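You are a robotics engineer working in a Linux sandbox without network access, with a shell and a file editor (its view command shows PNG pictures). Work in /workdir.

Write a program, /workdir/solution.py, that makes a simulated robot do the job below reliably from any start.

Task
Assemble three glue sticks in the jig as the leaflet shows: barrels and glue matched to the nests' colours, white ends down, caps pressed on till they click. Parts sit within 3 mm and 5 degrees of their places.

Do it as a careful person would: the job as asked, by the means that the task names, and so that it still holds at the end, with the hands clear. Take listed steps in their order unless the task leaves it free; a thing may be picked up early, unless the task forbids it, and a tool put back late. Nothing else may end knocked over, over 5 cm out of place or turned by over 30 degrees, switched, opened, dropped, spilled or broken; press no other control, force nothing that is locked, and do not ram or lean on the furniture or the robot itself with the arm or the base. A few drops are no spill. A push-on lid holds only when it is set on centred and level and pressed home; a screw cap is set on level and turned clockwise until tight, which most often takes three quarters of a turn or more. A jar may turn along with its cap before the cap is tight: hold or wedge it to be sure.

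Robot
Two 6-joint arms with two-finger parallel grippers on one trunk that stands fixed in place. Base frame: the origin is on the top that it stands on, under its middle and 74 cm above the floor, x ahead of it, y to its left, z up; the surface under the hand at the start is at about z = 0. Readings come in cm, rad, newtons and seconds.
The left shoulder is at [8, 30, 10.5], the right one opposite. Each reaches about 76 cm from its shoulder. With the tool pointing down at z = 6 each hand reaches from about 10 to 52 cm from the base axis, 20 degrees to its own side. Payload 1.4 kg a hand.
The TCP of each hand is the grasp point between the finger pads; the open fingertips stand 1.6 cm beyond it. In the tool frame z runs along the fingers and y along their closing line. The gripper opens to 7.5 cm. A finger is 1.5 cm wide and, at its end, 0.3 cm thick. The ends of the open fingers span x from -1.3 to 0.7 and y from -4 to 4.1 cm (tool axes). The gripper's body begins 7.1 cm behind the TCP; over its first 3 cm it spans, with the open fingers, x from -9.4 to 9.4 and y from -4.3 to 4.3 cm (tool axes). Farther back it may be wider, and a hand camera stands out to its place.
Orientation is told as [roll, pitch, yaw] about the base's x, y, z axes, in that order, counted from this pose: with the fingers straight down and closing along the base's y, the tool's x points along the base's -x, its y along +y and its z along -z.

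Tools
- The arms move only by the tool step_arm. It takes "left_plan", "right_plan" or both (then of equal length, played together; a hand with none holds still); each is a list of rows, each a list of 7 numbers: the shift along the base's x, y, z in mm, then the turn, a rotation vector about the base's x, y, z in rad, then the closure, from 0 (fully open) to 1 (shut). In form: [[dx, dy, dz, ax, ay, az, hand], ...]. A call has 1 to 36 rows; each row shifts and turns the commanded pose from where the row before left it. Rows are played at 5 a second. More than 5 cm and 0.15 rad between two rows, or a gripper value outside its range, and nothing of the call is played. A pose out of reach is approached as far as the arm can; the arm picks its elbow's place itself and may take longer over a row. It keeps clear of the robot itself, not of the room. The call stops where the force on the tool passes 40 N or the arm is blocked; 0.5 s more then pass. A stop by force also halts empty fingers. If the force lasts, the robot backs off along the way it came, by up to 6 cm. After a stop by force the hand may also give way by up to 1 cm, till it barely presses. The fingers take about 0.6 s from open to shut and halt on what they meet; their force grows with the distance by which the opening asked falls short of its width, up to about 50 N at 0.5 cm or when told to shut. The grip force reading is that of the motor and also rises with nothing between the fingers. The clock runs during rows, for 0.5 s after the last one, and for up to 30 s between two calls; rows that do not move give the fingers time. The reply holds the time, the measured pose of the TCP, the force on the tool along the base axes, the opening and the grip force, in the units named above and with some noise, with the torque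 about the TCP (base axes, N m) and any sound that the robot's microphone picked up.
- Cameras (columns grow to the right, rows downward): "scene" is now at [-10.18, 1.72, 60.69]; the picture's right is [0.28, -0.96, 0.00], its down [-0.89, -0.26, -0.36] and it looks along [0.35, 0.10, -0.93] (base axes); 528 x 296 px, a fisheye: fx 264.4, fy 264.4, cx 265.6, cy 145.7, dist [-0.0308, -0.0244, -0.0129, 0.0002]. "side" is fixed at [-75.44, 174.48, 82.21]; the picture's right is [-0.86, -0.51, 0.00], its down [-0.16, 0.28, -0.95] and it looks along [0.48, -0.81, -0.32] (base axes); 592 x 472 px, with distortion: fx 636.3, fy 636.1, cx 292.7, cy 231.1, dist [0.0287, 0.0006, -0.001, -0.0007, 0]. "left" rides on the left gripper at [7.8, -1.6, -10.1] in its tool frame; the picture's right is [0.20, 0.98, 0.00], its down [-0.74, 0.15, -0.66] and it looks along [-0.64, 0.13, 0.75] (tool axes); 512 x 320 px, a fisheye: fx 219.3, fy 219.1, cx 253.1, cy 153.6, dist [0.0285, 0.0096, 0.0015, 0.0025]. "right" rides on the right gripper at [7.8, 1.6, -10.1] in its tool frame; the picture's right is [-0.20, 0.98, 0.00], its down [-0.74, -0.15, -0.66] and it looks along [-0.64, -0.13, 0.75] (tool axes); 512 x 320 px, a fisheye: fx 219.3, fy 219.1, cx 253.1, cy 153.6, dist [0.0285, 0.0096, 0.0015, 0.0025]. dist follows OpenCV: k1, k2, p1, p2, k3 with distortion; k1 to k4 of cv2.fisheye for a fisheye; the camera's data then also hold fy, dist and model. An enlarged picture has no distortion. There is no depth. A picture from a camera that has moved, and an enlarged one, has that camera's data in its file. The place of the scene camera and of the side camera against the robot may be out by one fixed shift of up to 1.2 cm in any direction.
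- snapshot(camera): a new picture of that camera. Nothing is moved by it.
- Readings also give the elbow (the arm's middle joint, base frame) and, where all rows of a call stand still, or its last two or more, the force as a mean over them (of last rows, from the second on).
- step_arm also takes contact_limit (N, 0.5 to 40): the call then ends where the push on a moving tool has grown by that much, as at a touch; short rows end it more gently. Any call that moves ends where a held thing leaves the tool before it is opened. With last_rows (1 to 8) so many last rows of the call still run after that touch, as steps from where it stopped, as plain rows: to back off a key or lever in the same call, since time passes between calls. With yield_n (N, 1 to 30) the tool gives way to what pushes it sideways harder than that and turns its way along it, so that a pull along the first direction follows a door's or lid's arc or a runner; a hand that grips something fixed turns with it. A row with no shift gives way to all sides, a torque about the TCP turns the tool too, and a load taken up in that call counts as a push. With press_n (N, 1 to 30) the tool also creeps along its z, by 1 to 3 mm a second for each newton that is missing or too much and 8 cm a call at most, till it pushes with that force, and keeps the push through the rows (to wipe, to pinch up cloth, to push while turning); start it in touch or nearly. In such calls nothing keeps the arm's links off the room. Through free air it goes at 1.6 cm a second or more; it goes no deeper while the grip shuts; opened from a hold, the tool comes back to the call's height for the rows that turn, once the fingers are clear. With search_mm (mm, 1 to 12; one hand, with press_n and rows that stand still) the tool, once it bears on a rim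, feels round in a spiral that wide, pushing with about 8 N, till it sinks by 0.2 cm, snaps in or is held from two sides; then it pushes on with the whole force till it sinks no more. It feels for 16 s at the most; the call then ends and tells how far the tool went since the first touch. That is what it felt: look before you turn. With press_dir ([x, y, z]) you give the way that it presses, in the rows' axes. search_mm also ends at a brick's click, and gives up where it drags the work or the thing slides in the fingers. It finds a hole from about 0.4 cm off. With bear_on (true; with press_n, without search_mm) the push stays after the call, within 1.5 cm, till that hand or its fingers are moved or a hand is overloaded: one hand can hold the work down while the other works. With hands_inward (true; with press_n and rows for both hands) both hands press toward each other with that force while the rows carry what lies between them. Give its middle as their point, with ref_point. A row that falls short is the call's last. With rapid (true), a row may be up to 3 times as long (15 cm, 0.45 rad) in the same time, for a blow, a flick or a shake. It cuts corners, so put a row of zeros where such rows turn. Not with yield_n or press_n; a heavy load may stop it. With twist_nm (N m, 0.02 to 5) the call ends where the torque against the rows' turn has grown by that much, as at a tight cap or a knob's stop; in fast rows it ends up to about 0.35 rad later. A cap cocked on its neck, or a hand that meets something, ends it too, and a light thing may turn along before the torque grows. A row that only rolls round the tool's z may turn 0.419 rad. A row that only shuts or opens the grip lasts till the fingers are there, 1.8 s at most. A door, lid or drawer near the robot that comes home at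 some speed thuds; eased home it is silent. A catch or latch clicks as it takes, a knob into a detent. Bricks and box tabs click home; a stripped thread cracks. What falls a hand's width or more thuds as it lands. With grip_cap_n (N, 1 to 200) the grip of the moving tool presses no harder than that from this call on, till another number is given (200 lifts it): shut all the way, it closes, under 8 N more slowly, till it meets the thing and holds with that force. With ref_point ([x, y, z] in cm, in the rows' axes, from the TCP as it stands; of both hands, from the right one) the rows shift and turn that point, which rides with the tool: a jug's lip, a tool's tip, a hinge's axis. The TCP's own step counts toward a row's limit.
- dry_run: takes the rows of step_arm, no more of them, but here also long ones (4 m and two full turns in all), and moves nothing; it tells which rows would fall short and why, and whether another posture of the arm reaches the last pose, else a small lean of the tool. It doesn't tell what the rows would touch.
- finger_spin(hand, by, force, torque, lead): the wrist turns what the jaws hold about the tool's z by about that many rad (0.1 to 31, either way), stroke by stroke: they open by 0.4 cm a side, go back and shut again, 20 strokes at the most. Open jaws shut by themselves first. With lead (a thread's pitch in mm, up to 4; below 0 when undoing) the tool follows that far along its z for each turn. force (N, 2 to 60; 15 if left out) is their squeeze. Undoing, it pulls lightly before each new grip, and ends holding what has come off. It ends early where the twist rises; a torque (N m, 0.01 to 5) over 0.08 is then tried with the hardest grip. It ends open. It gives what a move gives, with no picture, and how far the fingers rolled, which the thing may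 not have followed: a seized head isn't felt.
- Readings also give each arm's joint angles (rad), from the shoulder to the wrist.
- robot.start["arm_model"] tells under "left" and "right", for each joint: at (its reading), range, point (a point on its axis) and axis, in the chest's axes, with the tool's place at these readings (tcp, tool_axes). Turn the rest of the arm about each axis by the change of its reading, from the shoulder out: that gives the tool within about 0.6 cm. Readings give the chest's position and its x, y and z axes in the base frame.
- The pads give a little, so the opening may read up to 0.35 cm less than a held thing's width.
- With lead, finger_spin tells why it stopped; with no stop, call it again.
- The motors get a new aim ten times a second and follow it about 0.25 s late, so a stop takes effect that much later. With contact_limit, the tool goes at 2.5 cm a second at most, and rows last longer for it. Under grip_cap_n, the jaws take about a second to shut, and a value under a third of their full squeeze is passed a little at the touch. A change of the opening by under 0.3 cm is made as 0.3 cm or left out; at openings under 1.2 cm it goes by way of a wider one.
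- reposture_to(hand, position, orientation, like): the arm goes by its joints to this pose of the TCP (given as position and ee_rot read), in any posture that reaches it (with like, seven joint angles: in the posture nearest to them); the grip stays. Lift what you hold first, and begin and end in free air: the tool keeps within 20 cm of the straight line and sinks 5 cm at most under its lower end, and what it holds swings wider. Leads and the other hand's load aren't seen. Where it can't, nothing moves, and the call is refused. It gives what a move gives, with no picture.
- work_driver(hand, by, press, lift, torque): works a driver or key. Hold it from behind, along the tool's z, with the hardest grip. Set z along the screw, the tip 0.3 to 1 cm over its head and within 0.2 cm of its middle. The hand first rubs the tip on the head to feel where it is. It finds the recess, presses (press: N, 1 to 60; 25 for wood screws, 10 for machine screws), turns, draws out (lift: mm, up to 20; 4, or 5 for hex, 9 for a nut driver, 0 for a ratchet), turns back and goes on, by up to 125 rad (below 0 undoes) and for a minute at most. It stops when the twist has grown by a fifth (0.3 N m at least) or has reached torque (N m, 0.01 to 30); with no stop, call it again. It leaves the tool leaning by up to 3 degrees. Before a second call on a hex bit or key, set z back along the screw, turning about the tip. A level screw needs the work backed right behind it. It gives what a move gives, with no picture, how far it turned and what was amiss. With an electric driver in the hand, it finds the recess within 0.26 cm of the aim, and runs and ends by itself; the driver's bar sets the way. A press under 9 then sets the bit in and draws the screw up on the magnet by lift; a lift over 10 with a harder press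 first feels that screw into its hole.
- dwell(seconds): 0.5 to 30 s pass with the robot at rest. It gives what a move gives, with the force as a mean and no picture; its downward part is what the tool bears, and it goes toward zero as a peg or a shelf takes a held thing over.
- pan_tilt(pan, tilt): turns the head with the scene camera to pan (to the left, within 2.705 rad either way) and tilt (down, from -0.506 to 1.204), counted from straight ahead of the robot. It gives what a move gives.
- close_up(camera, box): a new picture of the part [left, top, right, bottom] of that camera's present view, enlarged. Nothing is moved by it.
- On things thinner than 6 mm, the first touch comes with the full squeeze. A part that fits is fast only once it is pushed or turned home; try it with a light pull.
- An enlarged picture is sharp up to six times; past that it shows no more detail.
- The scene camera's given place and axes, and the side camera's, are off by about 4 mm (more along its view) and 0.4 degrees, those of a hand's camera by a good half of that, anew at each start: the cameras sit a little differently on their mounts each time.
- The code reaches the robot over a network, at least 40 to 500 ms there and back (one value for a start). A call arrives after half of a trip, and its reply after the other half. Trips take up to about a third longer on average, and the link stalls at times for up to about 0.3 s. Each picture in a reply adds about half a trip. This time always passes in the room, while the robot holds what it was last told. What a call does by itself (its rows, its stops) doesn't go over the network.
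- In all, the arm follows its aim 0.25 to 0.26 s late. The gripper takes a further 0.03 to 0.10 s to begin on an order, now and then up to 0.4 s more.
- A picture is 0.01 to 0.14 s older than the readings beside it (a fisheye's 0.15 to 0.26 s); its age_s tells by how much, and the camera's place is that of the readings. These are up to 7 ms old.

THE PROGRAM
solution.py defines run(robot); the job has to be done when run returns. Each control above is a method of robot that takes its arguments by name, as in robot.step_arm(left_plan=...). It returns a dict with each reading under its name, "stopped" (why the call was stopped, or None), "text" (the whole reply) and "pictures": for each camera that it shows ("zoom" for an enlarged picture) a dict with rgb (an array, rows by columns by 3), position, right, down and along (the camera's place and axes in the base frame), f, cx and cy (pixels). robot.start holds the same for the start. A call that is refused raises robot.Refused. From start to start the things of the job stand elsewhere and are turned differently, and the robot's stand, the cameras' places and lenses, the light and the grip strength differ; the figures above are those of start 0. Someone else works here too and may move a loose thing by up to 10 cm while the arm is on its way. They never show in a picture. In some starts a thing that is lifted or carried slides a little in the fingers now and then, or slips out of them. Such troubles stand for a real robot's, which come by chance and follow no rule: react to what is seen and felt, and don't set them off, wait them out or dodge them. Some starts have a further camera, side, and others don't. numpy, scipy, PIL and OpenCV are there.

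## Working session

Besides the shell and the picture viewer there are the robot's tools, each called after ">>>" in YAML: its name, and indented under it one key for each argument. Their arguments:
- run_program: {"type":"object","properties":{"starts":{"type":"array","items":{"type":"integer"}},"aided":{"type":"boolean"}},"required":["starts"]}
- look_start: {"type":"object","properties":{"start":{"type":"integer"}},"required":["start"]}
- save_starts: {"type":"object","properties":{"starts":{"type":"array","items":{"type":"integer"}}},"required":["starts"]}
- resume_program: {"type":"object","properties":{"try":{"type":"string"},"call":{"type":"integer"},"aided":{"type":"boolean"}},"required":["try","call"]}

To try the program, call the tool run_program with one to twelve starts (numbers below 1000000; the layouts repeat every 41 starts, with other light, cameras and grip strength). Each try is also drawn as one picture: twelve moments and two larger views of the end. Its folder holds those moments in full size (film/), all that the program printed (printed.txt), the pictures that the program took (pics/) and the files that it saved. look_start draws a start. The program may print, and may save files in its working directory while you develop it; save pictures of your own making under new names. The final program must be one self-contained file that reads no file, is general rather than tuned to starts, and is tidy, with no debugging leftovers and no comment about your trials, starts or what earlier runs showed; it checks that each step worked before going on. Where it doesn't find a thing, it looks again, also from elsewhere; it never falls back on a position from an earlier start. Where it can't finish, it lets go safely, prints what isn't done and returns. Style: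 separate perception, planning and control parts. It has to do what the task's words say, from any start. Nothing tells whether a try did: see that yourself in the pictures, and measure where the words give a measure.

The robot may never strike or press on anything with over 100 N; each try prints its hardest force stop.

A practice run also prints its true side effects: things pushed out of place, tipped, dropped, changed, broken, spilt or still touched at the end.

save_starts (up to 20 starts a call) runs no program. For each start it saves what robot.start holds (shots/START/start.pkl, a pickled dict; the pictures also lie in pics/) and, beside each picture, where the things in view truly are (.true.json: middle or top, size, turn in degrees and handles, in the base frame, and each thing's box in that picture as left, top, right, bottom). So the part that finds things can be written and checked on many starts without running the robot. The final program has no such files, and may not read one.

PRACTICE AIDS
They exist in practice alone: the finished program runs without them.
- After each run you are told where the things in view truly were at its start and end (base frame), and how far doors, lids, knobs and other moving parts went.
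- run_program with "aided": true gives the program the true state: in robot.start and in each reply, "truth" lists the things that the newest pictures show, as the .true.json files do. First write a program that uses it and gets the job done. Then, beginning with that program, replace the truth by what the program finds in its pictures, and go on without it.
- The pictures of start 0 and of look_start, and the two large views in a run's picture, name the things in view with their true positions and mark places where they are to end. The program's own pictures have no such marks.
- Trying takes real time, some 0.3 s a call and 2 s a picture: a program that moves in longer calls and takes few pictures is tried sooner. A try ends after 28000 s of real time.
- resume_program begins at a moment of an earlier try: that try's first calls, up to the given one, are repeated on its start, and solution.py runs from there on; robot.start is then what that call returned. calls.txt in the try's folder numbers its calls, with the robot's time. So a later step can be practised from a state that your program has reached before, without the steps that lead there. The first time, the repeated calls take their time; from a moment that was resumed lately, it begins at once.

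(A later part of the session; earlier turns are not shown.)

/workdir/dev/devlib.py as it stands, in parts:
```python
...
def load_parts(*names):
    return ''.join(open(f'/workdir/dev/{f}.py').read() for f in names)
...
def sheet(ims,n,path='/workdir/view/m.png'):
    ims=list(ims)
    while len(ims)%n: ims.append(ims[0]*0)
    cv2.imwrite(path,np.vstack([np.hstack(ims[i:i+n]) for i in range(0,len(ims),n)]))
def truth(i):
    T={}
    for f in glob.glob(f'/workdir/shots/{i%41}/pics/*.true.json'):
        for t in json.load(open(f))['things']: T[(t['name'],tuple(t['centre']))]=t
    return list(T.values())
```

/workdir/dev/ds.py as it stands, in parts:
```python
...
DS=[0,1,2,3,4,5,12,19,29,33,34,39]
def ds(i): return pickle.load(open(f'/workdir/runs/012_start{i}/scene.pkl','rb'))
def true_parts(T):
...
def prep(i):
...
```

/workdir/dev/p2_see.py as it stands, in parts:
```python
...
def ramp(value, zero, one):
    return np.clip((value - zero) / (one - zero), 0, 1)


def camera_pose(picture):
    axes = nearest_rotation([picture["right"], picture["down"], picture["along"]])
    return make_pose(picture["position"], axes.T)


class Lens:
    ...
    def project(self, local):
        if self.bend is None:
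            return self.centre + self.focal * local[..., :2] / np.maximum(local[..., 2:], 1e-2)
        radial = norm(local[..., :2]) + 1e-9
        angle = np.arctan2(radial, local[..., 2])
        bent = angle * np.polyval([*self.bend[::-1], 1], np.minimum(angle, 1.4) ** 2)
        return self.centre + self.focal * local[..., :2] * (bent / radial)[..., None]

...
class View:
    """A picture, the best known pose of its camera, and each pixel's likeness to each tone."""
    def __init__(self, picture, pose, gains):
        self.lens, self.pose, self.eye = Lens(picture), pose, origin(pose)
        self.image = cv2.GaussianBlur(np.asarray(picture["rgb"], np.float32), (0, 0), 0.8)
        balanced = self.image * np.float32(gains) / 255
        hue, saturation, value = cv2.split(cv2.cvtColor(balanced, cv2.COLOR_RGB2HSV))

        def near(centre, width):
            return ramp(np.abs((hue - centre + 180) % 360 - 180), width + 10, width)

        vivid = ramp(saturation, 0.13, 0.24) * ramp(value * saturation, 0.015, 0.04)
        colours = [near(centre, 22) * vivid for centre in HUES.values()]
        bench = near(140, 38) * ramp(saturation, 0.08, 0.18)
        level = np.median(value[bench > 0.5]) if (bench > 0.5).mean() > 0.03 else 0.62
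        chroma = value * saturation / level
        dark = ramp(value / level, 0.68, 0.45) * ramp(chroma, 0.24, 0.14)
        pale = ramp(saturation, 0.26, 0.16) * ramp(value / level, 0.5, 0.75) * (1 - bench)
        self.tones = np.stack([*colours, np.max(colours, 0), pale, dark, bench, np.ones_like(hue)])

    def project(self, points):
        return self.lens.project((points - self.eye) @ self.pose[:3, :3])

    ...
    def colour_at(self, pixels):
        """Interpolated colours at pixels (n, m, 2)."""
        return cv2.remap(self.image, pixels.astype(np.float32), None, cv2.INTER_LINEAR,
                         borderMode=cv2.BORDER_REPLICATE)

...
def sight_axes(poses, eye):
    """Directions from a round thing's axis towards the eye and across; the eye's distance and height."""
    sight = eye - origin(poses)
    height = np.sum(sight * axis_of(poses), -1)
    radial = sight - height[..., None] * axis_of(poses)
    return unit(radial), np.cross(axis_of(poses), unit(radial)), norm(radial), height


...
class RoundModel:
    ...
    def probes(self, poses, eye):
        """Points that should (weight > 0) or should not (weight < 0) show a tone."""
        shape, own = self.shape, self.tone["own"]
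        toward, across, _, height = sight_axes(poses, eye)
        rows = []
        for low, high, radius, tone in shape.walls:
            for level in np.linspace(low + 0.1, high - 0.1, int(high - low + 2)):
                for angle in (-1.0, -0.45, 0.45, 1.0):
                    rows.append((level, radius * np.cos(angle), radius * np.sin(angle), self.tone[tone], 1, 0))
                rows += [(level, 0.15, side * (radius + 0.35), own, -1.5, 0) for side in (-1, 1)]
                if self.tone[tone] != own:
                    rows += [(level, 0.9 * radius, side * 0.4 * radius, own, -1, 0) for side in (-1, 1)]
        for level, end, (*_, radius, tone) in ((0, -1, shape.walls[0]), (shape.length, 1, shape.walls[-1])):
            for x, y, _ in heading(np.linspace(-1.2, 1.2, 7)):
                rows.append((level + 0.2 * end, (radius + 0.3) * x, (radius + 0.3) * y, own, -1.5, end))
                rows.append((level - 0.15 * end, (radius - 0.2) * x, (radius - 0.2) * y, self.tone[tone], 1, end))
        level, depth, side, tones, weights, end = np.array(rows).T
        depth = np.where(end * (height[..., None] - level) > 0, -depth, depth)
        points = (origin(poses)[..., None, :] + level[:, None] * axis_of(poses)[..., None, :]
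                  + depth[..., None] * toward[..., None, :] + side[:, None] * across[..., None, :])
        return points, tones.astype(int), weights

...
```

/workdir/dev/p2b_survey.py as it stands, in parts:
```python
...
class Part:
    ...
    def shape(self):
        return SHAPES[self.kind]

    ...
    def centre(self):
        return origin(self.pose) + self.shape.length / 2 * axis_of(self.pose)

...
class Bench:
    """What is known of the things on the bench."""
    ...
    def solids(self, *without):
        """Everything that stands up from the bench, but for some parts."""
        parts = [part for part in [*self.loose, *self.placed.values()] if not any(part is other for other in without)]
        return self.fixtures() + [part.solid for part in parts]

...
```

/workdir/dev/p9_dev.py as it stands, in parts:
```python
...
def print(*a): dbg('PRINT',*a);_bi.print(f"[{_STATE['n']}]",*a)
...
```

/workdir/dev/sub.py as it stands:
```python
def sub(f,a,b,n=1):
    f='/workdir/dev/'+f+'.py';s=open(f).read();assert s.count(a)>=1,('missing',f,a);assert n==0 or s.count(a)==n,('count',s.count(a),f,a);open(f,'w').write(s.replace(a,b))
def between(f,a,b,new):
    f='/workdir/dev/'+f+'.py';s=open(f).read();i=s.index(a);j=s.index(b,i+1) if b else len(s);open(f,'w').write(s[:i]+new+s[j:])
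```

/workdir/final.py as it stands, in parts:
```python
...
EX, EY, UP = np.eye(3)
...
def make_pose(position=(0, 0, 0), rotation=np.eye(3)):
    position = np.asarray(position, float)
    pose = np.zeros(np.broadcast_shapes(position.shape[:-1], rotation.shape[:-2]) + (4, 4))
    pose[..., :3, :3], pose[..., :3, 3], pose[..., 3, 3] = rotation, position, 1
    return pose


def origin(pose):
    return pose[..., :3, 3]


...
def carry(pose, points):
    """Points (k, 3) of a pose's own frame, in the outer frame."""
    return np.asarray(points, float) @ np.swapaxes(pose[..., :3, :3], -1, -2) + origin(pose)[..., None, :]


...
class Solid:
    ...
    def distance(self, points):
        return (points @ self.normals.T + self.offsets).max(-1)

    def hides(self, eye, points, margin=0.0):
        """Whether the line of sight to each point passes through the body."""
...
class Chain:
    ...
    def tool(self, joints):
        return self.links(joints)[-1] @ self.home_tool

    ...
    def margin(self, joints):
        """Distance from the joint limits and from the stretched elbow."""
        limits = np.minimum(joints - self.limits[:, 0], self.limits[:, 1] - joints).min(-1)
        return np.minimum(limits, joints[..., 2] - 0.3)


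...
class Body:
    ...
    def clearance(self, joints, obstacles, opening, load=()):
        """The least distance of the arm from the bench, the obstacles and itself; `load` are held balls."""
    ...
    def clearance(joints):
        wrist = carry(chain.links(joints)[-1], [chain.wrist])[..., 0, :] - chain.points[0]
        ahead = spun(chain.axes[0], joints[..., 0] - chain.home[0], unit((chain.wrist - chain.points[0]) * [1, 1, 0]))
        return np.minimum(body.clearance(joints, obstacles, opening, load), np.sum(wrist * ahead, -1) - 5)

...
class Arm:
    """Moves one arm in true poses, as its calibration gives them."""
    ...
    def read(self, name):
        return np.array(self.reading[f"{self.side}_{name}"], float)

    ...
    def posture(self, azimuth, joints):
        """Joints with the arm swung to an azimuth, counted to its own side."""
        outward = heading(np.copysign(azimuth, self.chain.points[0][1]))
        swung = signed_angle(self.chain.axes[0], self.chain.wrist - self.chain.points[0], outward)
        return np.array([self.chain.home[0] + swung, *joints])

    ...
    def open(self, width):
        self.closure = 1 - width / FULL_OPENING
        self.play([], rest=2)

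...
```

View /workdir/view/m.png

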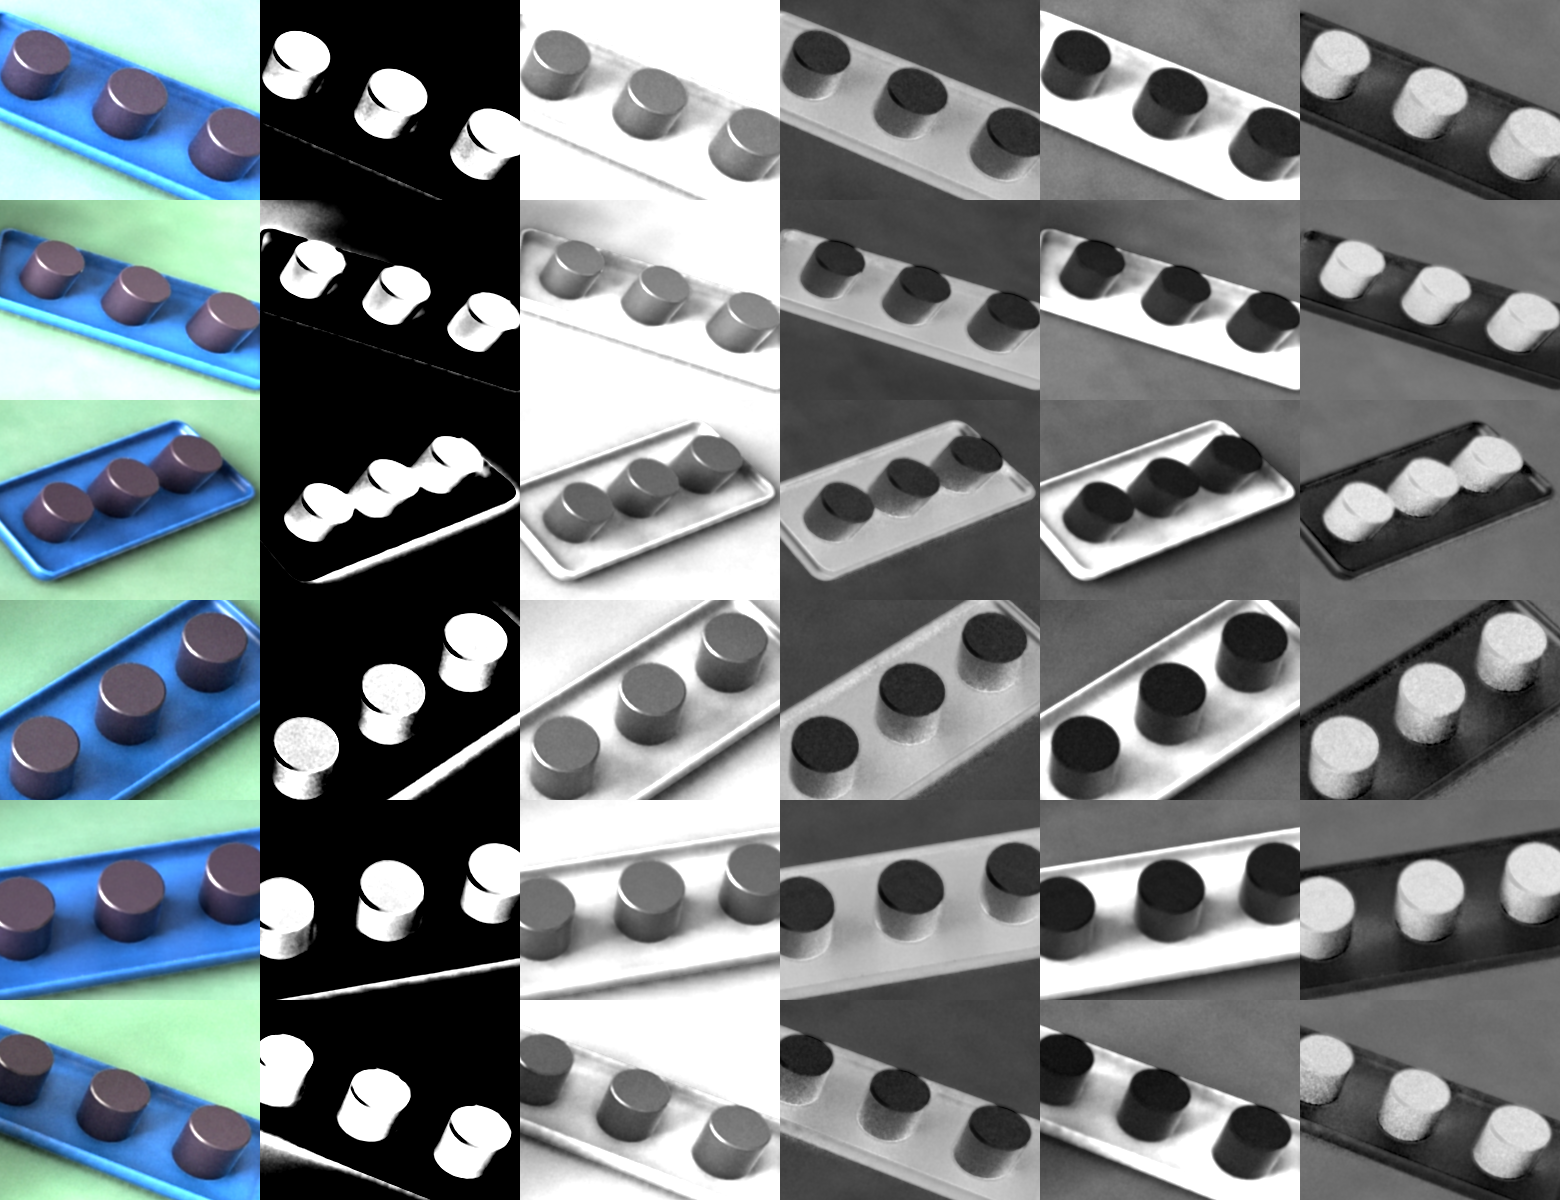

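```bash
cd /workdir; cat > /tmp/a.py <<'E'
exec(open('/workdir/dev/ds.py').read())
ims=[]
g=lambda a:cv2.cvtColor(np.clip(a*255,0,255).astype(np.uint8),cv2.COLOR_GRAY2BGR)
for n in ('085','089','093','100','106','113','126','132'):
    im=cv2.GaussianBlur(cv2.imread(f'/workdir/runs/009_start17/pics/{n}_zoom.png').astype('f4'),(0,0),0.8)
    r=(im[...,2]+3)/(im[...,1]+3)
    ims+=[cv2.resize(im.astype('u1'),(400,400)),cv2.resize(cv2.applyColorMap(g(r-0.5)[...,0],cv2.COLORMAP_JET),(400,400))]
sheet(ims,4)
for i in DS:
    D=ds(i);P=prep(i);parts=true_parts(D['truth']);yj=[p for p in parts if str(p)=='blue barrel'][0].centre[1]-29
    off=origin(P['jig'])-[28,yj,0];row=[]
    for k in (4,0):
        pic=D['pics'][k];v=View(pic,make_pose(-off)@P['err']@camera_pose(pic),P['gains'])
        for p in [p for p in parts if p.kind=='cap'][:2]:
            t=sight_axes(p.pose,v.eye)[0]
            for pt in (origin(p.pose)+2.9*UP,origin(p.pose)+1.2*UP+1.8*t):
                row.append(str((v.colour_at(v.project(pt[None])[None])[0,0]*P['gains']).round().astype(int)))
    print(i,*row)
E
python3 /tmp/a.py
```

```text
0 [63 54 65] [42 39 59] [62 54 66] [45 42 60] [57 47 59] [29 35 60] [65 56 67] [40 42 64]
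1 [64 55 65] [57 50 67] [66 56 68] [55 49 67] [73 64 74] [51 49 72] [76 66 80] [52 52 76]
2 [51 44 50] [13 14 24] [53 46 53] [26 24 36] [53 47 53] [11 15 28] [51 44 50] [20 22 36]
3 [56 48 56] [19 21 36] [55 46 55] [25 25 41] [65 56 66] [14 20 39] [63 55 64] [16 24 44]
4 [49 41 51] [40 34 48] [50 43 52] [20 17 28] [53 45 56] [40 37 56] [54 46 57] [26 26 41]
5 [62 54 63] [37 34 51] [62 53 64] [40 38 57] [60 52 61] [26 30 50] [57 49 57] [32 34 56]
12 [59 51 61] [26 27 42] [54 46 56] [19 19 32] [62 53 62] [17 25 47] [59 52 62] [21 28 48]
19 [55 47 57] [22 24 40] [56 48 59] [23 24 40] [65 57 68] [21 30 54] [62 52 64] [23 30 54]
29 [55 47 57] [41 39 55] [56 48 59] [40 36 55] [57 47 60] [34 35 57] [58 52 64] [37 39 60]
33 [61 53 62] [26 27 43] [59 51 60] [24 25 41] [61 54 62] [14 21 39] [61 52 61] [20 27 44]
34 [48 39 50] [36 32 47] [46 39 48] [34 31 47] [49 43 55] [31 30 47] [46 41 53] [23 25 40]
39 [48 41 50] [32 30 45] [51 43 53] [35 32 49] [55 47 58] [25 27 44] [48 43 53] [25 30 51]
```

View /workdir/view/m.png

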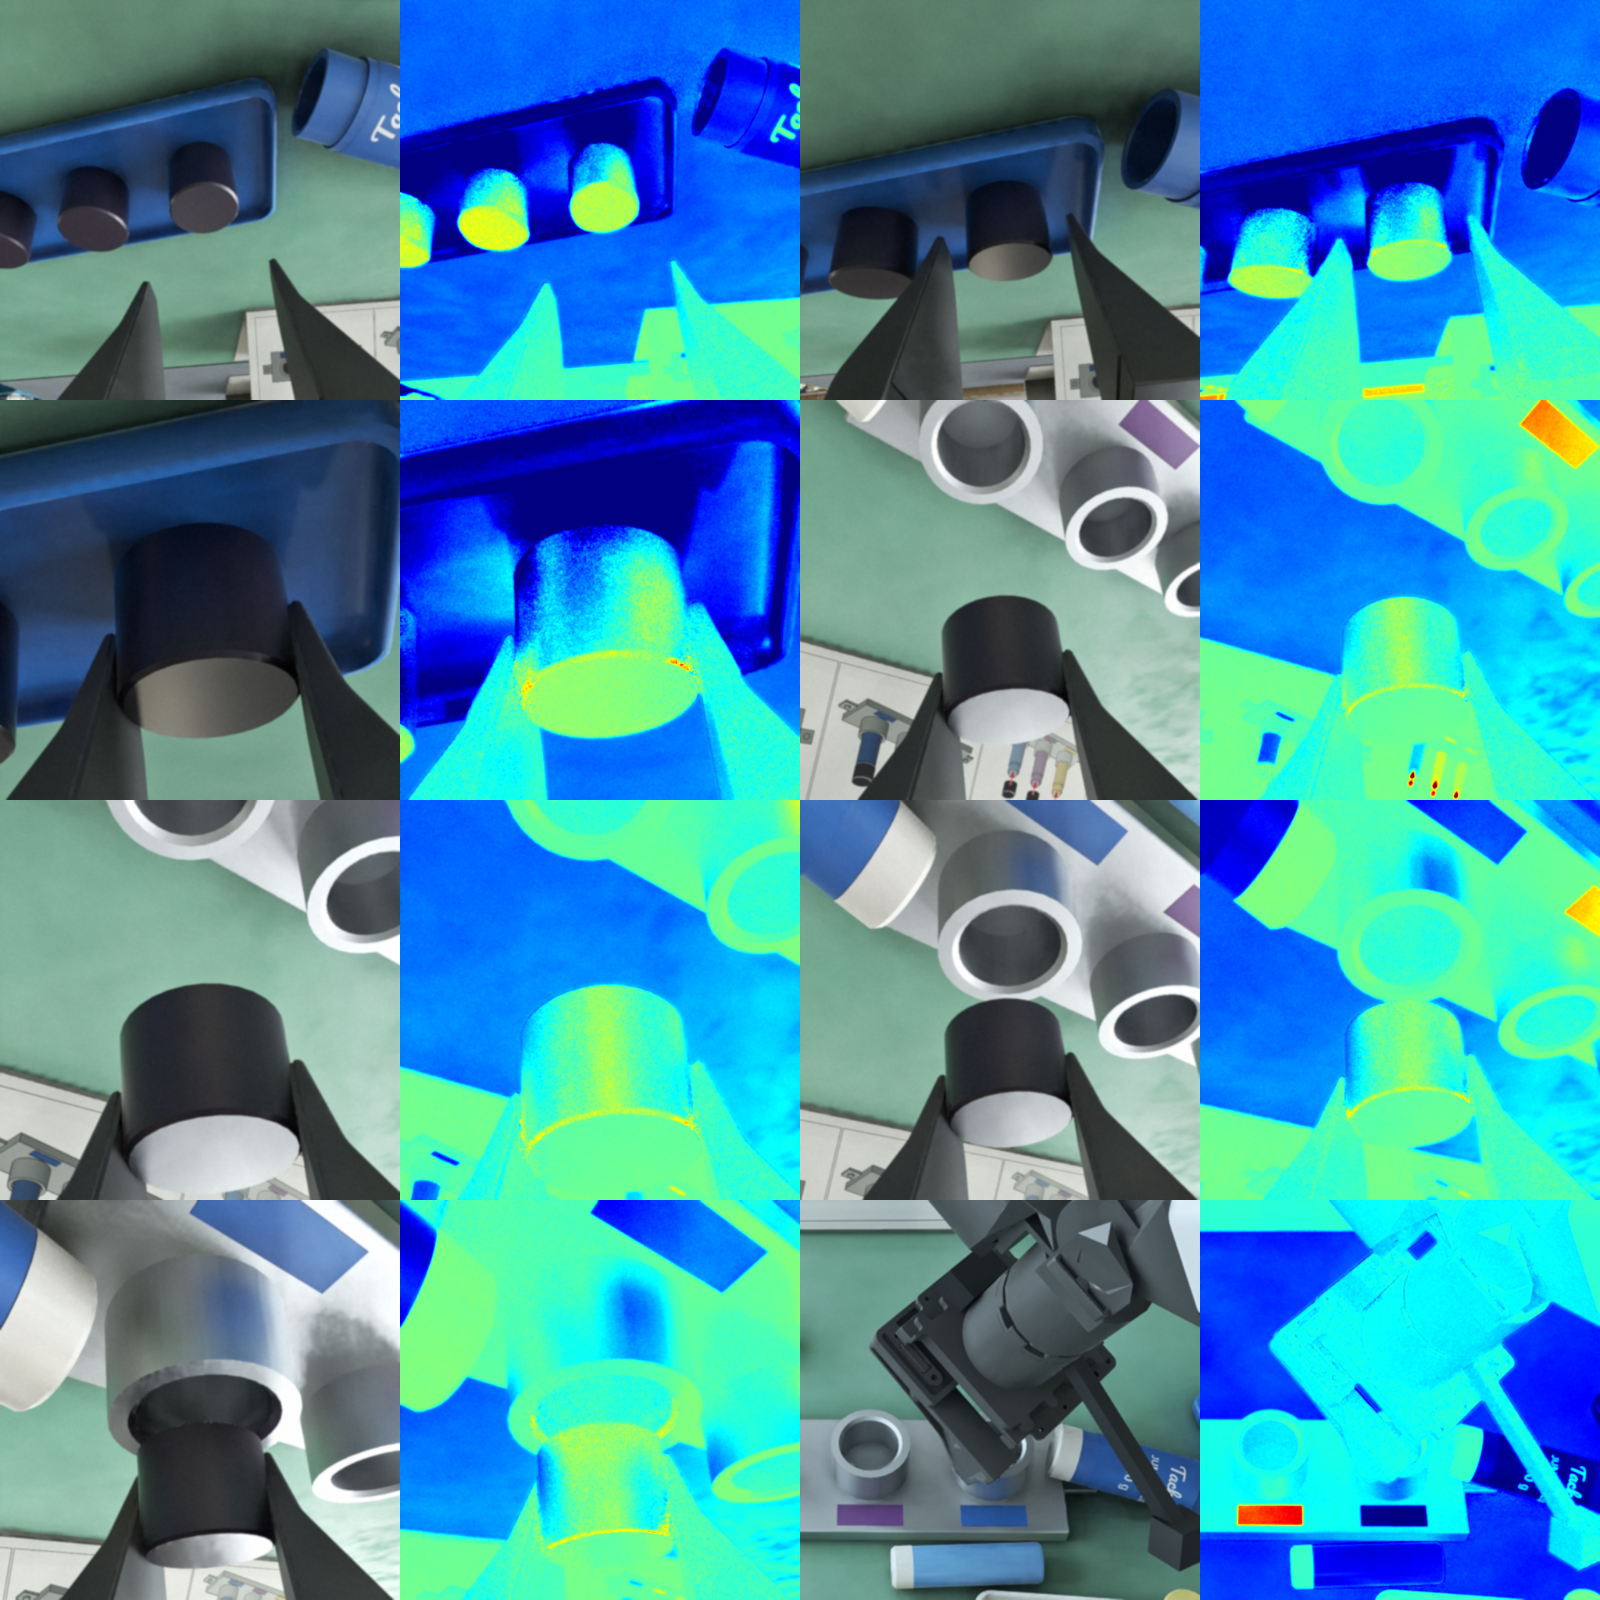

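```bash
cd /workdir; python3 - <<'E'
exec(open('dev/sub.py').read())
between('p2_see','''        chroma = value''','''        pale =''','''        red, green = balanced[..., 0] / level, balanced[..., 1] / level
        dark = ramp(green, 0.6, 0.42) * ramp(np.abs(green - red + 0.02), 0.11, 0.065)
''')
sub('p2_see','toward, across, _, height = sight_axes(poses, eye)','toward, across, distance, height = sight_axes(poses, eye)')
sub('p2_see','''        depth = np.where(end * (height[..., None] - level) > 0, -depth, depth)
''','''        face_shows = end * (height[..., None] - level) > 0.6 * distance[..., None] * (weights > 0)
        depth = np.where(face_shows, -depth, depth)
''')
sub('p2_see','(level - 0.15 * end, (radius - 0.2) * x','(level - 0.3 * end, (radius - 0.2) * x')
E
(python3 dev/t_survey.py 0 1 2 3 4 5 > /tmp/o1 2>&1 &  python3 dev/t_survey.py 12 19 29 33 34 39 > /tmp/o2 2>&1; wait); cat /tmp/o1 /tmp/o2 | cut -c1-330
```

```text
0 leaflet 0.91 24s zooms 3 fits 52 missing [] wrong 8.8U:0.88 8.8L:0.96 2.9L:1.17 2.9L:1.15 2.9L:1.17 2.9L:1.15 2.9L:1.15 2.9L:1.15
     ybaL d0.1 m1.39 r0.73 | pbaL d0.1 m1.23 r0.71 | bbaL d0.1 m1.31 r0.82 | ycoU d0.4 m1.27 r0.92 | pcoU d0.4 m1.28 r0.84 | bcoU d0.4 m1.35 r0.84 | ccaU d0.3 m1.18 r0.46 | ccaU d0.3 m1.18 r0.51 | ccaU d0.3 m1.15 r0.58
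1 leaflet 0.92 31s zooms 5 fits 60 missing [('core', 'yellow'), ('core', 'purple')] wrong 8.8U:0.85 8.8L:1.27 2.9L:1.20 2.9L:1.18 2.9L:1.20 2.9L:1.18 2.9L:1.18 8.8U:0.85
     ybaL d0.1 m1.18 r0.64 | pbaL d0.2 m1.31 r0.72 | bbaL d0.1 m1.36 r0.82 | bcoU d0.2 m1.24 r0.71 | ccaU d0.3 m1.27 r0.52 | ccaU d0.3 m1.25 r0.63 | ccaU d0.3 m1.23 r0.46
2 leaflet 0.91 18s zooms 3 fits 40 missing [] wrong 8.8L:0.97 8.8L:0.94 2.9L:1.17 2.9L:1.14
     ybaL d0.3 m1.28 r0.84 | pbaL d0.2 m1.29 r0.75 | bbaL d0.2 m1.33 r0.85 | ycoU d0.3 m1.16 r0.65 | pcoU d0.3 m1.25 r0.83 | bcoU d0.4 m1.30 r0.87 | ccaU d0.2 m1.28 r0.60 | ccaU d0.3 m1.19 r0.56 | ccaU d0.3 m1.16 r0.55
3 leaflet 0.89 49s zooms 5 fits 120 missing [] wrong 10.4L:0.81 8.8L:0.88 8.8U:0.85 2.9L:0.93 2.9L:0.93 2.9L:0.93 2.9L:0.93 2.9L:0.93 2.9L:0.96
     ybaL d0.1 m1.30 r0.72 | bbaL d0.2 m1.27 r0.88 | ycoU d0.2 m1.22 r0.78 | pcoU d0.2 m1.21 r0.79 | bcoU d0.2 m1.19 r0.85 | ccaU d0.2 m1.15 r0.54 | ccaU d0.2 m1.14 r0.43 | ccaU d0.2 m1.08 r0.44 | pbaL d0.3 m1.08 r0.71
4 leaflet 0.90 42s zooms 5 fits 97 missing [] wrong 8.8L:0.83 8.8L:0.83 8.8U:0.84 8.8L:1.13 8.8L:0.96 8.8L:1.05 8.8L:1.16
     ybaL d0.2 m1.41 r0.63 | pbaL d0.0 m1.36 r0.75 | bbaL d0.2 m1.37 r0.79 | bcoU d0.3 m1.26 r0.84 | ccaU d0.3 m1.21 r0.57 | ccaU d0.4 m1.26 r0.50 | ccaU d0.3 m1.30 r0.63 | ycoU d0.4 m1.12 r0.67 | pcoU d0.5 m1.12 r0.67
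5 leaflet 0.90 28s zooms 3 fits 76 missing [] wrong 2.9L:1.12 2.9L:1.13 2.9L:1.13 2.9L:1.02 2.9L:1.13 2.9L:1.02 2.9L:1.13 2.9L:1.02 2.9L:1.13 2.9L:1.02 2.9L:1.02
     ybaL d0.1 m1.40 r0.72 | pbaL d0.4 m1.17 r0.68 | bbaL d0.3 m1.28 r0.79 | ycoU d0.4 m1.16 r0.88 | pcoU d0.5 m1.29 r0.84 | bcoU d0.4 m1.25 r0.89 | ccaU d0.3 m1.18 r0.60 | ccaU d0.4 m1.14 r0.55 | ccaU d0.3 m1.10 r0.61
12 leaflet 0.90 40s zooms 5 fits 104 missing [] wrong 8.8L:0.83 2.9L:1.09 2.9U:0.77 2.9L:1.09 2.9U:0.77 2.9L:1.09 2.9U:0.77 2.9L:1.09 2.9U:0.77 2.9L:1.09 2.9U:0.77 2.9L:1.09 2.9U:0.77 2.9L:1.09 2.9L:1.04 2.9U:0.77 2.9L:1.09 2.9L:1.04 2.9U:0.77 2.9L:1.04 2.9U:0.77
     ybaL d0.0 m1.39 r0.65 | pbaL d0.2 m1.17 r0.73 | bbaL d0.2 m1.26 r0.87 | ycoU d0.3 m1.18 r0.80 | pcoU d0.3 m1.26 r0.77 | bcoU d0.3 m1.23 r0.83 | ccaU d0.2 m1.08 r0.47 | ccaU d0.3 m1.07 r0.45 | ccaU d0.3 m1.05 r0.46
19 leaflet 0.88 50s zooms 6 fits 138 missing [] wrong 2.9L:0.97 2.9L:0.97 2.9L:0.97 2.9L:0.97 2.9L:0.97 2.9L:0.97 2.9L:0.97 2.9L:0.97 2.9L:0.97
     ybaL d0.0 m1.38 r0.69 | bbaL d0.1 m1.27 r0.83 | ycoU d0.3 m1.20 r0.87 | pcoU d0.4 m1.19 r0.78 | bcoU d0.3 m1.25 r0.81 | ccaU d0.2 m1.18 r0.52 | pbaL d0.1 m1.14 r0.73 | ccaU d0.3 m1.13 r0.47 | ccaU d0.4 m1.08 r0.46
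29 leaflet 0.91 30s zooms 5 fits 60 missing [('core', 'yellow'), ('core', 'purple')] wrong 8.8U:0.87 8.8L:1.19 2.9L:1.17 2.9L:1.17 8.8U:0.87
     ybaL d0.3 m1.45 r0.75 | pbaL d0.2 m1.36 r0.77 | bbaL d0.3 m1.37 r0.78 | bcoU d0.1 m1.27 r0.84 | ccaU d0.5 m1.24 r0.56 | ccaU d0.3 m1.22 r0.62 | ccaU d0.3 m1.20 r0.48
33 leaflet 0.90 43s zooms 4 fits 110 missing [] wrong 2.9L:0.95 2.9L:0.97 2.9L:0.95 2.9L:0.97 2.9L:0.95 2.9L:0.97 2.9L:0.95 2.9L:0.97 2.9L:0.95 2.9L:0.97 2.9L:0.97 2.9L:0.97
     ybaL d0.0 m1.39 r0.65 | bbaL d0.2 m1.26 r0.88 | ycoU d0.3 m1.20 r0.92 | pcoU d0.3 m1.20 r0.82 | bcoU d0.3 m1.24 r0.86 | ccaU d0.2 m1.18 r0.60 | ccaU d0.2 m1.14 r0.55 | pbaL d0.3 m1.13 r0.71 | ccaU d0.3 m1.07 r0.60
34 leaflet 0.87 29s zooms 6 fits 63 missing [] wrong 10.4U:0.81 10.4L:0.90 8.8L:0.88 8.8U:0.83 8.8L:1.15 2.9L:1.15 2.9L:1.15 8.8L:1.23 8.8L:0.95 8.8L:1.25 8.8U:0.85
     ybaL d0.4 m1.42 r0.68 | pbaL d0.4 m1.35 r0.73 | bbaL d0.4 m1.40 r0.73 | bcoU d0.4 m1.17 r0.77 | ccaU d0.2 m1.26 r0.60 | ccaU d0.3 m1.21 r0.46 | ccaU d0.3 m1.17 r0.43 | ycoU d0.3 m1.15 r0.52 | pcoU d0.3 m1.18 r0.60
39 leaflet 0.93 27s zooms 5 fits 63 missing [] wrong 8.8U:0.81 8.8L:0.88 8.8L:1.09 8.8L:1.04 2.9L:1.14 2.9L:1.14 8.8L:1.08 8.8L:0.99 8.8L:1.20
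     ybaL d0.3 m1.45 r0.68 | pbaL d0.3 m1.37 r0.76 | bbaL d0.4 m1.38 r0.79 | bcoU d0.5 m1.24 r0.81 | ccaU d0.3 m1.19 r0.63 | ccaU d0.4 m1.24 r0.66 | ccaU d0.4 m1.16 r0.47 | ycoU d0.3 m1.23 r0.76 | pcoU d0.3 m1.24 r0.66
```

```bash
cd /workdir; cat > /tmp/a.py <<'E'
exec(open('/workdir/dev/ds.py').read())
exec(load_parts('p4_ctrl'))
class R: pass
D=ds(1);r=R();r.start=dict(D['start'],pictures=D['cams']);A={s:Arm(r,s) for s in('left','right')}
print(A['right'].chain.limits, A['left'].chain.limits)
P=[p for i in range(41) for p in true_parts(truth(i))]
print(len(P))
pts=np.array([carry(p.pose,[(0,0,0.1*p.shape.length),(0,0,.5*p.shape.length),(0,0,0.9*p.shape.length)]) for p in P])
eye=np.array([-7.95,0,62.5])
def test(az,J):
    a=A['right'];q=a.posture(az,J);S=a.body.solids(q,7.5)+[a.body.pedestal]
    hid=np.zeros(pts.shape[:2],bool)
    for s in S: hid|=s.hides(eye,pts,0.3)
    T=a.chain.tool(q);return (hid.sum(1)>=2).sum(),(hid.sum(1)>=1).sum(),origin(T),a.chain.margin(q)
for az in (2.2,2.45,2.7,2.9,1.0,0.6,0.2,-0.2):
    for J in ((0.45,1.45,0.9),(0.9,1.9,0.0),(0.9,1.0,1.2),(0.1,1.6,1.0),(-0.3,1.85,1.2),(-0.8,1.85,1.2)):
        print(az,J,*test(az,(*J,np.pi/2,0)))
E
python3 /tmp/a.py
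```

```text
[[-2.58  3.02]
 [-1.54  2.06]
 [ 0.03  3.05]
 [-1.54  1.54]
 [ 0.03  3.11]
 [-2.06  2.06]] [[-2.58  3.02]
 [-1.54  2.06]
 [ 0.03  3.05]
 [-1.54  1.54]
 [ 0.03  3.11]
 [-2.06  2.06]]
369
2.2 (0.45, 1.45, 0.9) 5 9 [-19.03 -64.37   7.91] 0.382940061476968
2.2 (0.9, 1.9, 0.0) 0 7 [-17.81 -62.69 -18.28] 0.382940061476968
2.2 (0.9, 1.0, 1.2) 0 7 [-20.14 -65.9    0.47] 0.33589
2.2 (0.1, 1.6, 1.0) 18 20 [-15.19 -59.1   15.95] 0.382940061476968
2.2 (-0.3, 1.85, 1.2) 50 54 [ -7.94 -49.14  18.34] 0.33589
2.2 (-0.8, 1.85, 1.2) 119 132 [ -4.16 -43.96  27.77] 0.33589
2.45 (0.45, 1.45, 0.9) 4 8 [-26.75 -57.11   7.91] 0.13294006147674509
2.45 (0.9, 1.9, 0.0) 0 3 [-25.16 -55.79 -18.28] 0.13294006147674509
2.45 (0.9, 1.0, 1.2) 0 3 [-28.21 -58.32   0.47] 0.13294006147674509
2.45 (0.1, 1.6, 1.0) 17 19 [-21.73 -52.96  15.95] 0.13294006147674509
2.45 (-0.3, 1.85, 1.2) 47 52 [-12.24 -45.1   18.34] 0.13294006147674509
2.45 (-0.8, 1.85, 1.2) 97 113 [ -7.3  -41.01  27.77] 0.13294006147674509
2.7 (0.45, 1.45, 0.9) 2 7 [-32.44 -48.17   7.91] -0.11705993852350227
2.7 (0.9, 1.9, 0.0) 0 3 [-30.57 -47.28 -18.28] -0.11705993852350227
2.7 (0.9, 1.0, 1.2) 0 3 [-34.16 -48.98   0.47] -0.11705993852350227
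2.7 (0.1, 1.6, 1.0) 17 18 [-26.55 -45.38  15.95] -0.11705993852350227
2.7 (-0.3, 1.85, 1.2) 47 49 [-15.41 -40.12  18.34] -0.11705993852350227
2.7 (-0.8, 1.85, 1.2) 75 89 [ -9.61 -37.38  27.77] -0.11705993852350227
2.9 (0.45, 1.45, 0.9) 0 5 [-35.28 -40.17   7.91] -0.3170599385236761
2.9 (0.9, 1.9, 0.0) 0 3 [-33.27 -39.67 -18.28] -0.3170599385236761
2.9 (0.9, 1.0, 1.2) 0 3 [-37.13 -40.62   0.47] -0.3170599385236761
2.9 (0.1, 1.6, 1.0) 17 18 [-28.96 -38.61  15.95] -0.3170599385236761
2.9 (-0.3, 1.85, 1.2) 45 47 [-16.99 -35.66  18.34] -0.3170599385236761
2.9 (-0.8, 1.85, 1.2) 63 75 [-10.77 -34.13  27.77] -0.3170599385236761
1.0 (0.45, 1.45, 0.9) 27 27 [ 28.96 -65.77   7.91] 0.63589
1.0 (0.9, 1.9, 0.0) 27 27 [ 27.84 -64.03 -18.28] 1.1543300000000003
1.0 (0.9, 1.0, 1.2) 27 27 [ 29.98 -67.37   0.47] 0.33589
1.0 (0.1, 1.6, 1.0) 28 28 [ 25.44 -60.29  15.95] 0.53589
1.0 (-0.3, 1.85, 1.2) 31 31 [ 18.78 -49.92  18.34] 0.33589
1.0 (-0.8, 1.85, 1.2) 33 33 [ 15.32 -44.52  27.77] 0.33589
0.6 (0.45, 1.45, 0.9) 33 33 [ 41.07 -54.     7.91] 0.63589
0.6 (0.9, 1.9, 0.0) 40 43 [ 39.37 -52.83 -18.28] 1.1543300000000003
0.6 (0.9, 1.0, 1.2) 33 37 [ 42.64 -55.07   0.47] 0.33589
0.6 (0.1, 1.6, 1.0) 30 30 [ 35.7  -50.32  15.95] 0.53589
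0.6 (-0.3, 1.85, 1.2) 28 29 [ 25.53 -43.36  18.34] 0.33589
0.6 (-0.8, 1.85, 1.2) 19 25 [ 20.24 -39.74  27.77] 0.33589
0.2 (0.45, 1.45, 0.9) 42 43 [ 47.65 -38.45   7.91] 0.63589
0.2 (0.9, 1.9, 0.0) 54 61 [ 45.62 -38.03 -18.28] 1.1543300000000003
0.2 (0.9, 1.0, 1.2) 47 54 [ 49.51 -38.82   0.47] 0.33589
0.2 (0.1, 1.6, 1.0) 34 35 [ 41.27 -37.15  15.95] 0.53589
0.2 (-0.3, 1.85, 1.2) 34 39 [ 29.19 -34.7   18.34] 0.33589
0.2 (-0.8, 1.85, 1.2) 7 23 [ 22.91 -33.43  27.77] 0.33589
-0.2 (0.45, 1.45, 0.9) 42 43 [ 47.65 -38.45   7.91] 0.63589
-0.2 (0.9, 1.9, 0.0) 54 61 [ 45.62 -38.03 -18.28] 1.1543300000000003
-0.2 (0.9, 1.0, 1.2) 47 54 [ 49.51 -38.82   0.47] 0.33589
-0.2 (0.1, 1.6, 1.0) 34 35 [ 41.27 -37.15  15.95] 0.53589
-0.2 (-0.3, 1.85, 1.2) 34 39 [ 29.19 -34.7   18.34] 0.33589
-0.2 (-0.8, 1.85, 1.2) 7 23 [ 22.91 -33.43  27.77] 0.33589
```

View /workdir/runs/011_start17/film.png

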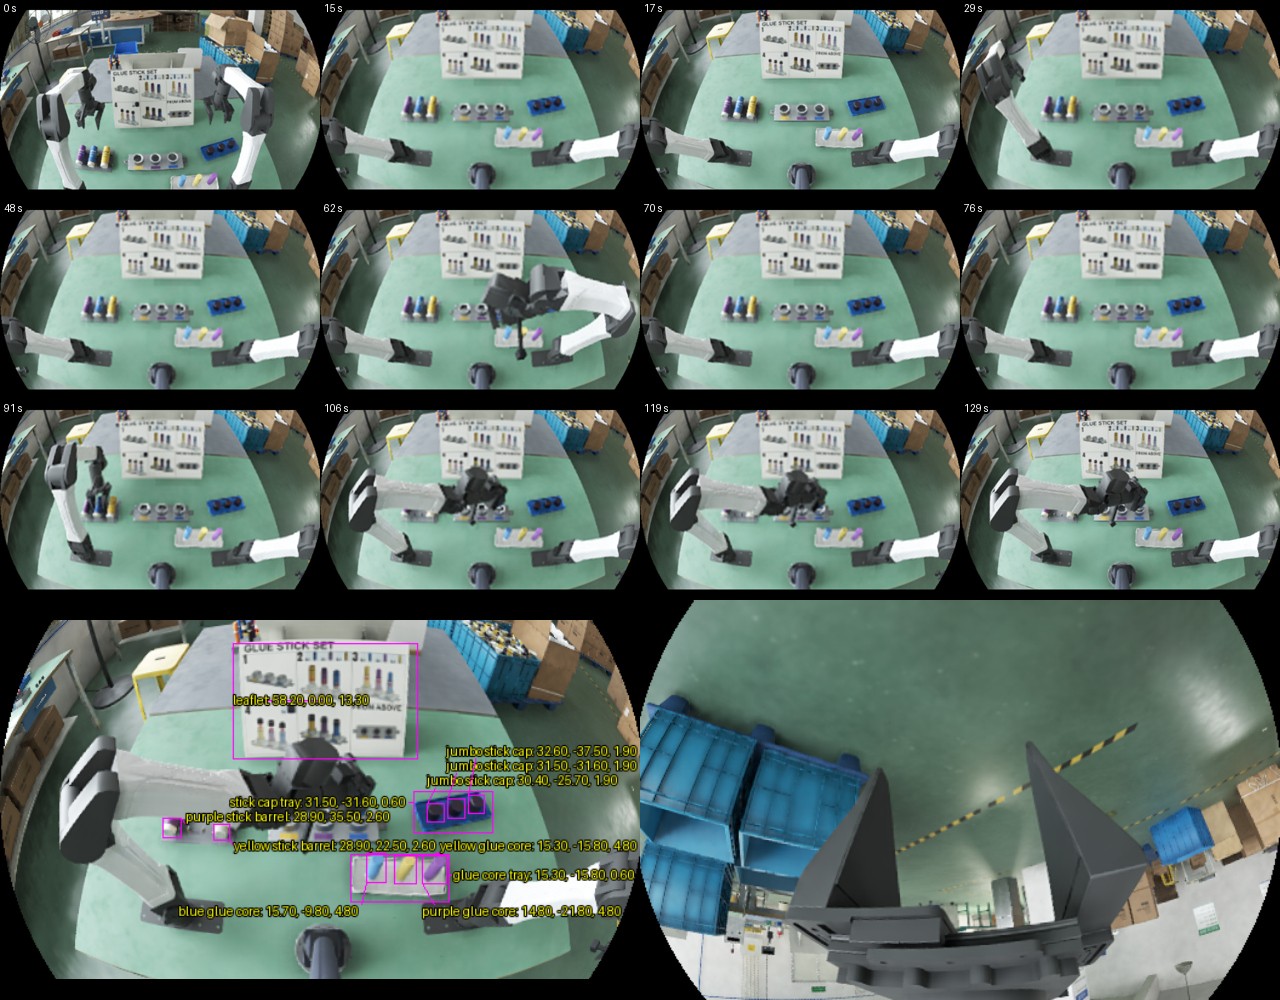

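```bash
cd /workdir; cat >> /tmp/a.py <<'E'
print()
def hidden(az,J):
    S=[]
    for a in A.values(): S+=a.body.solids(a.posture(az,J),7.5)+[a.body.pedestal]
    hid=np.zeros(pts.shape[:2],bool)
    for s in S: hid|=s.hides(eye,pts,0.3)
    return hid
h0=hidden(2.2,(0.45,1.45,0.9,np.pi/2,0));print([P[k].centre[:2] for k in np.where(h0.any(1))[0]])
res=[]
for az in (0,0.2,0.4,0.7):
  for sh in (-0.6,-0.8,-1.0,-1.2,-1.4):
    for el in (1.2,1.6,2.0,2.4):
      for w in (0.3,0.8,1.3):
        J=(sh,el,w,np.pi/2,0);h=hidden(az,J);a=A['right'];q=a.posture(az,J)
        res.append((int(h.any(1).sum()),int((h.any(1)&h0.any(1)).sum()),az,J[:3],origin(a.chain.tool(q)).round(0),float(a.body.clearance(q[None],[Bench.POLE],7.5)[0].round(1))))
for r in sorted(res,key=lambda r:r[0]+r[1])[:25]: print(*r)
for el in (0.5,0.7,0.9):
  for sh in (0.8,0.9,1.0):
    J=(sh,el,1.3,np.pi/2,0);h=hidden(2.4,J);q=a.posture(2.4,J);print(J[:3],h.any(1).sum(),(h.sum(1)>=2).sum(),origin(a.chain.tool(q)))
E
python3 /tmp/a.py | tail -37
```

```text
-0.2 (-0.8, 1.85, 1.2) 7 23 [ 22.91 -33.43  27.77] 0.33589

[array([ 11.7, -46.8]), array([  9.4, -52.3]), array([ 14. , -41.3]), array([ 14.5, -55.1]), array([ 11. , -49.4]), array([  8.9, -55. ]), array([ 13.2, -43.8]), array([ 16. , -40.9]), array([ 12.3, -55. ])]
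4 3 0.4 (-0.8, 1.2, 0.3) [ 11. -32.  69.] 9.2
4 3 0.4 (-0.8, 1.2, 0.8) [ 16. -34.  58.] 9.2
4 3 0.4 (-0.8, 1.2, 1.3) [ 16. -34.  46.] 9.2
4 3 0.7 (-1.0, 1.2, 0.3) [  2. -26.  69.] 8.4
4 3 0.7 (-1.0, 1.2, 0.8) [  7. -31.  59.] 8.4
5 3 0 (-0.8, 1.2, 0.3) [ 12. -30.  69.] 9.2
5 3 0 (-0.8, 1.2, 0.8) [ 17. -30.  58.] 9.2
5 3 0 (-0.8, 1.2, 1.3) [ 16. -30.  46.] 9.2
5 3 0 (-0.8, 1.6, 0.3) [ 26. -30.  57.] 9.2
5 3 0 (-0.8, 1.6, 0.8) [ 26. -30.  45.] 9.2
5 3 0 (-1.0, 1.2, 0.3) [  0. -30.  69.] 8.4
5 3 0 (-1.0, 1.2, 0.8) [  7. -30.  59.] 8.4
5 3 0 (-1.0, 1.2, 1.3) [  9. -30.  47.] 8.4
5 3 0 (-1.0, 1.6, 0.3) [ 16. -30.  60.] 8.4
5 3 0 (-1.0, 1.6, 0.8) [ 19. -30.  48.] 8.4
5 3 0 (-1.2, 1.2, 0.3) [-11. -30.  66.] 7.4
5 3 0 (-1.2, 1.2, 0.8) [ -2. -30.  58.] 7.4
5 3 0 (-1.2, 1.2, 1.3) [  2. -30.  47.] 7.4
5 3 0 (-1.2, 1.6, 0.3) [  6. -30.  61.] 7.4
5 3 0 (-1.2, 2.0, 0.3) [ 20. -30.  48.] 7.4
5 3 0 (-1.4, 1.2, 0.3) [-22. -30.  61.] 6.4
5 3 0 (-1.4, 1.2, 0.8) [-12. -30.  55.] 6.4
5 3 0 (-1.4, 1.2, 1.3) [ -5. -30.  45.] 6.4
5 3 0 (-1.4, 1.6, 0.3) [ -4. -30.  59.] 6.4
5 3 0 (-1.4, 1.6, 0.8) [  4. -30.  49.] 6.4
(0.8, 0.5, 1.3) 3 0 [-32.03 -64.83  18.36]
(0.9, 0.5, 1.3) 3 0 [-32.43 -65.19  13.38]
(1.0, 0.5, 1.3) 3 0 [-32.46 -65.21   8.36]
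(0.8, 0.7, 1.3) 3 0 [-30.04 -63.    12.49]
(0.9, 0.7, 1.3) 3 0 [-30.01 -62.98   7.8 ]
(1.0, 0.7, 1.3) 3 0 [-29.64 -62.64   3.14]
(0.8, 0.9, 1.3) 3 0 [-27.23 -60.42   7.27]
(0.9, 0.9, 1.3) 3 0 [-26.83 -60.06   2.99]
(1.0, 0.9, 1.3) 3 0 [-26.12 -59.41  -1.21]
```

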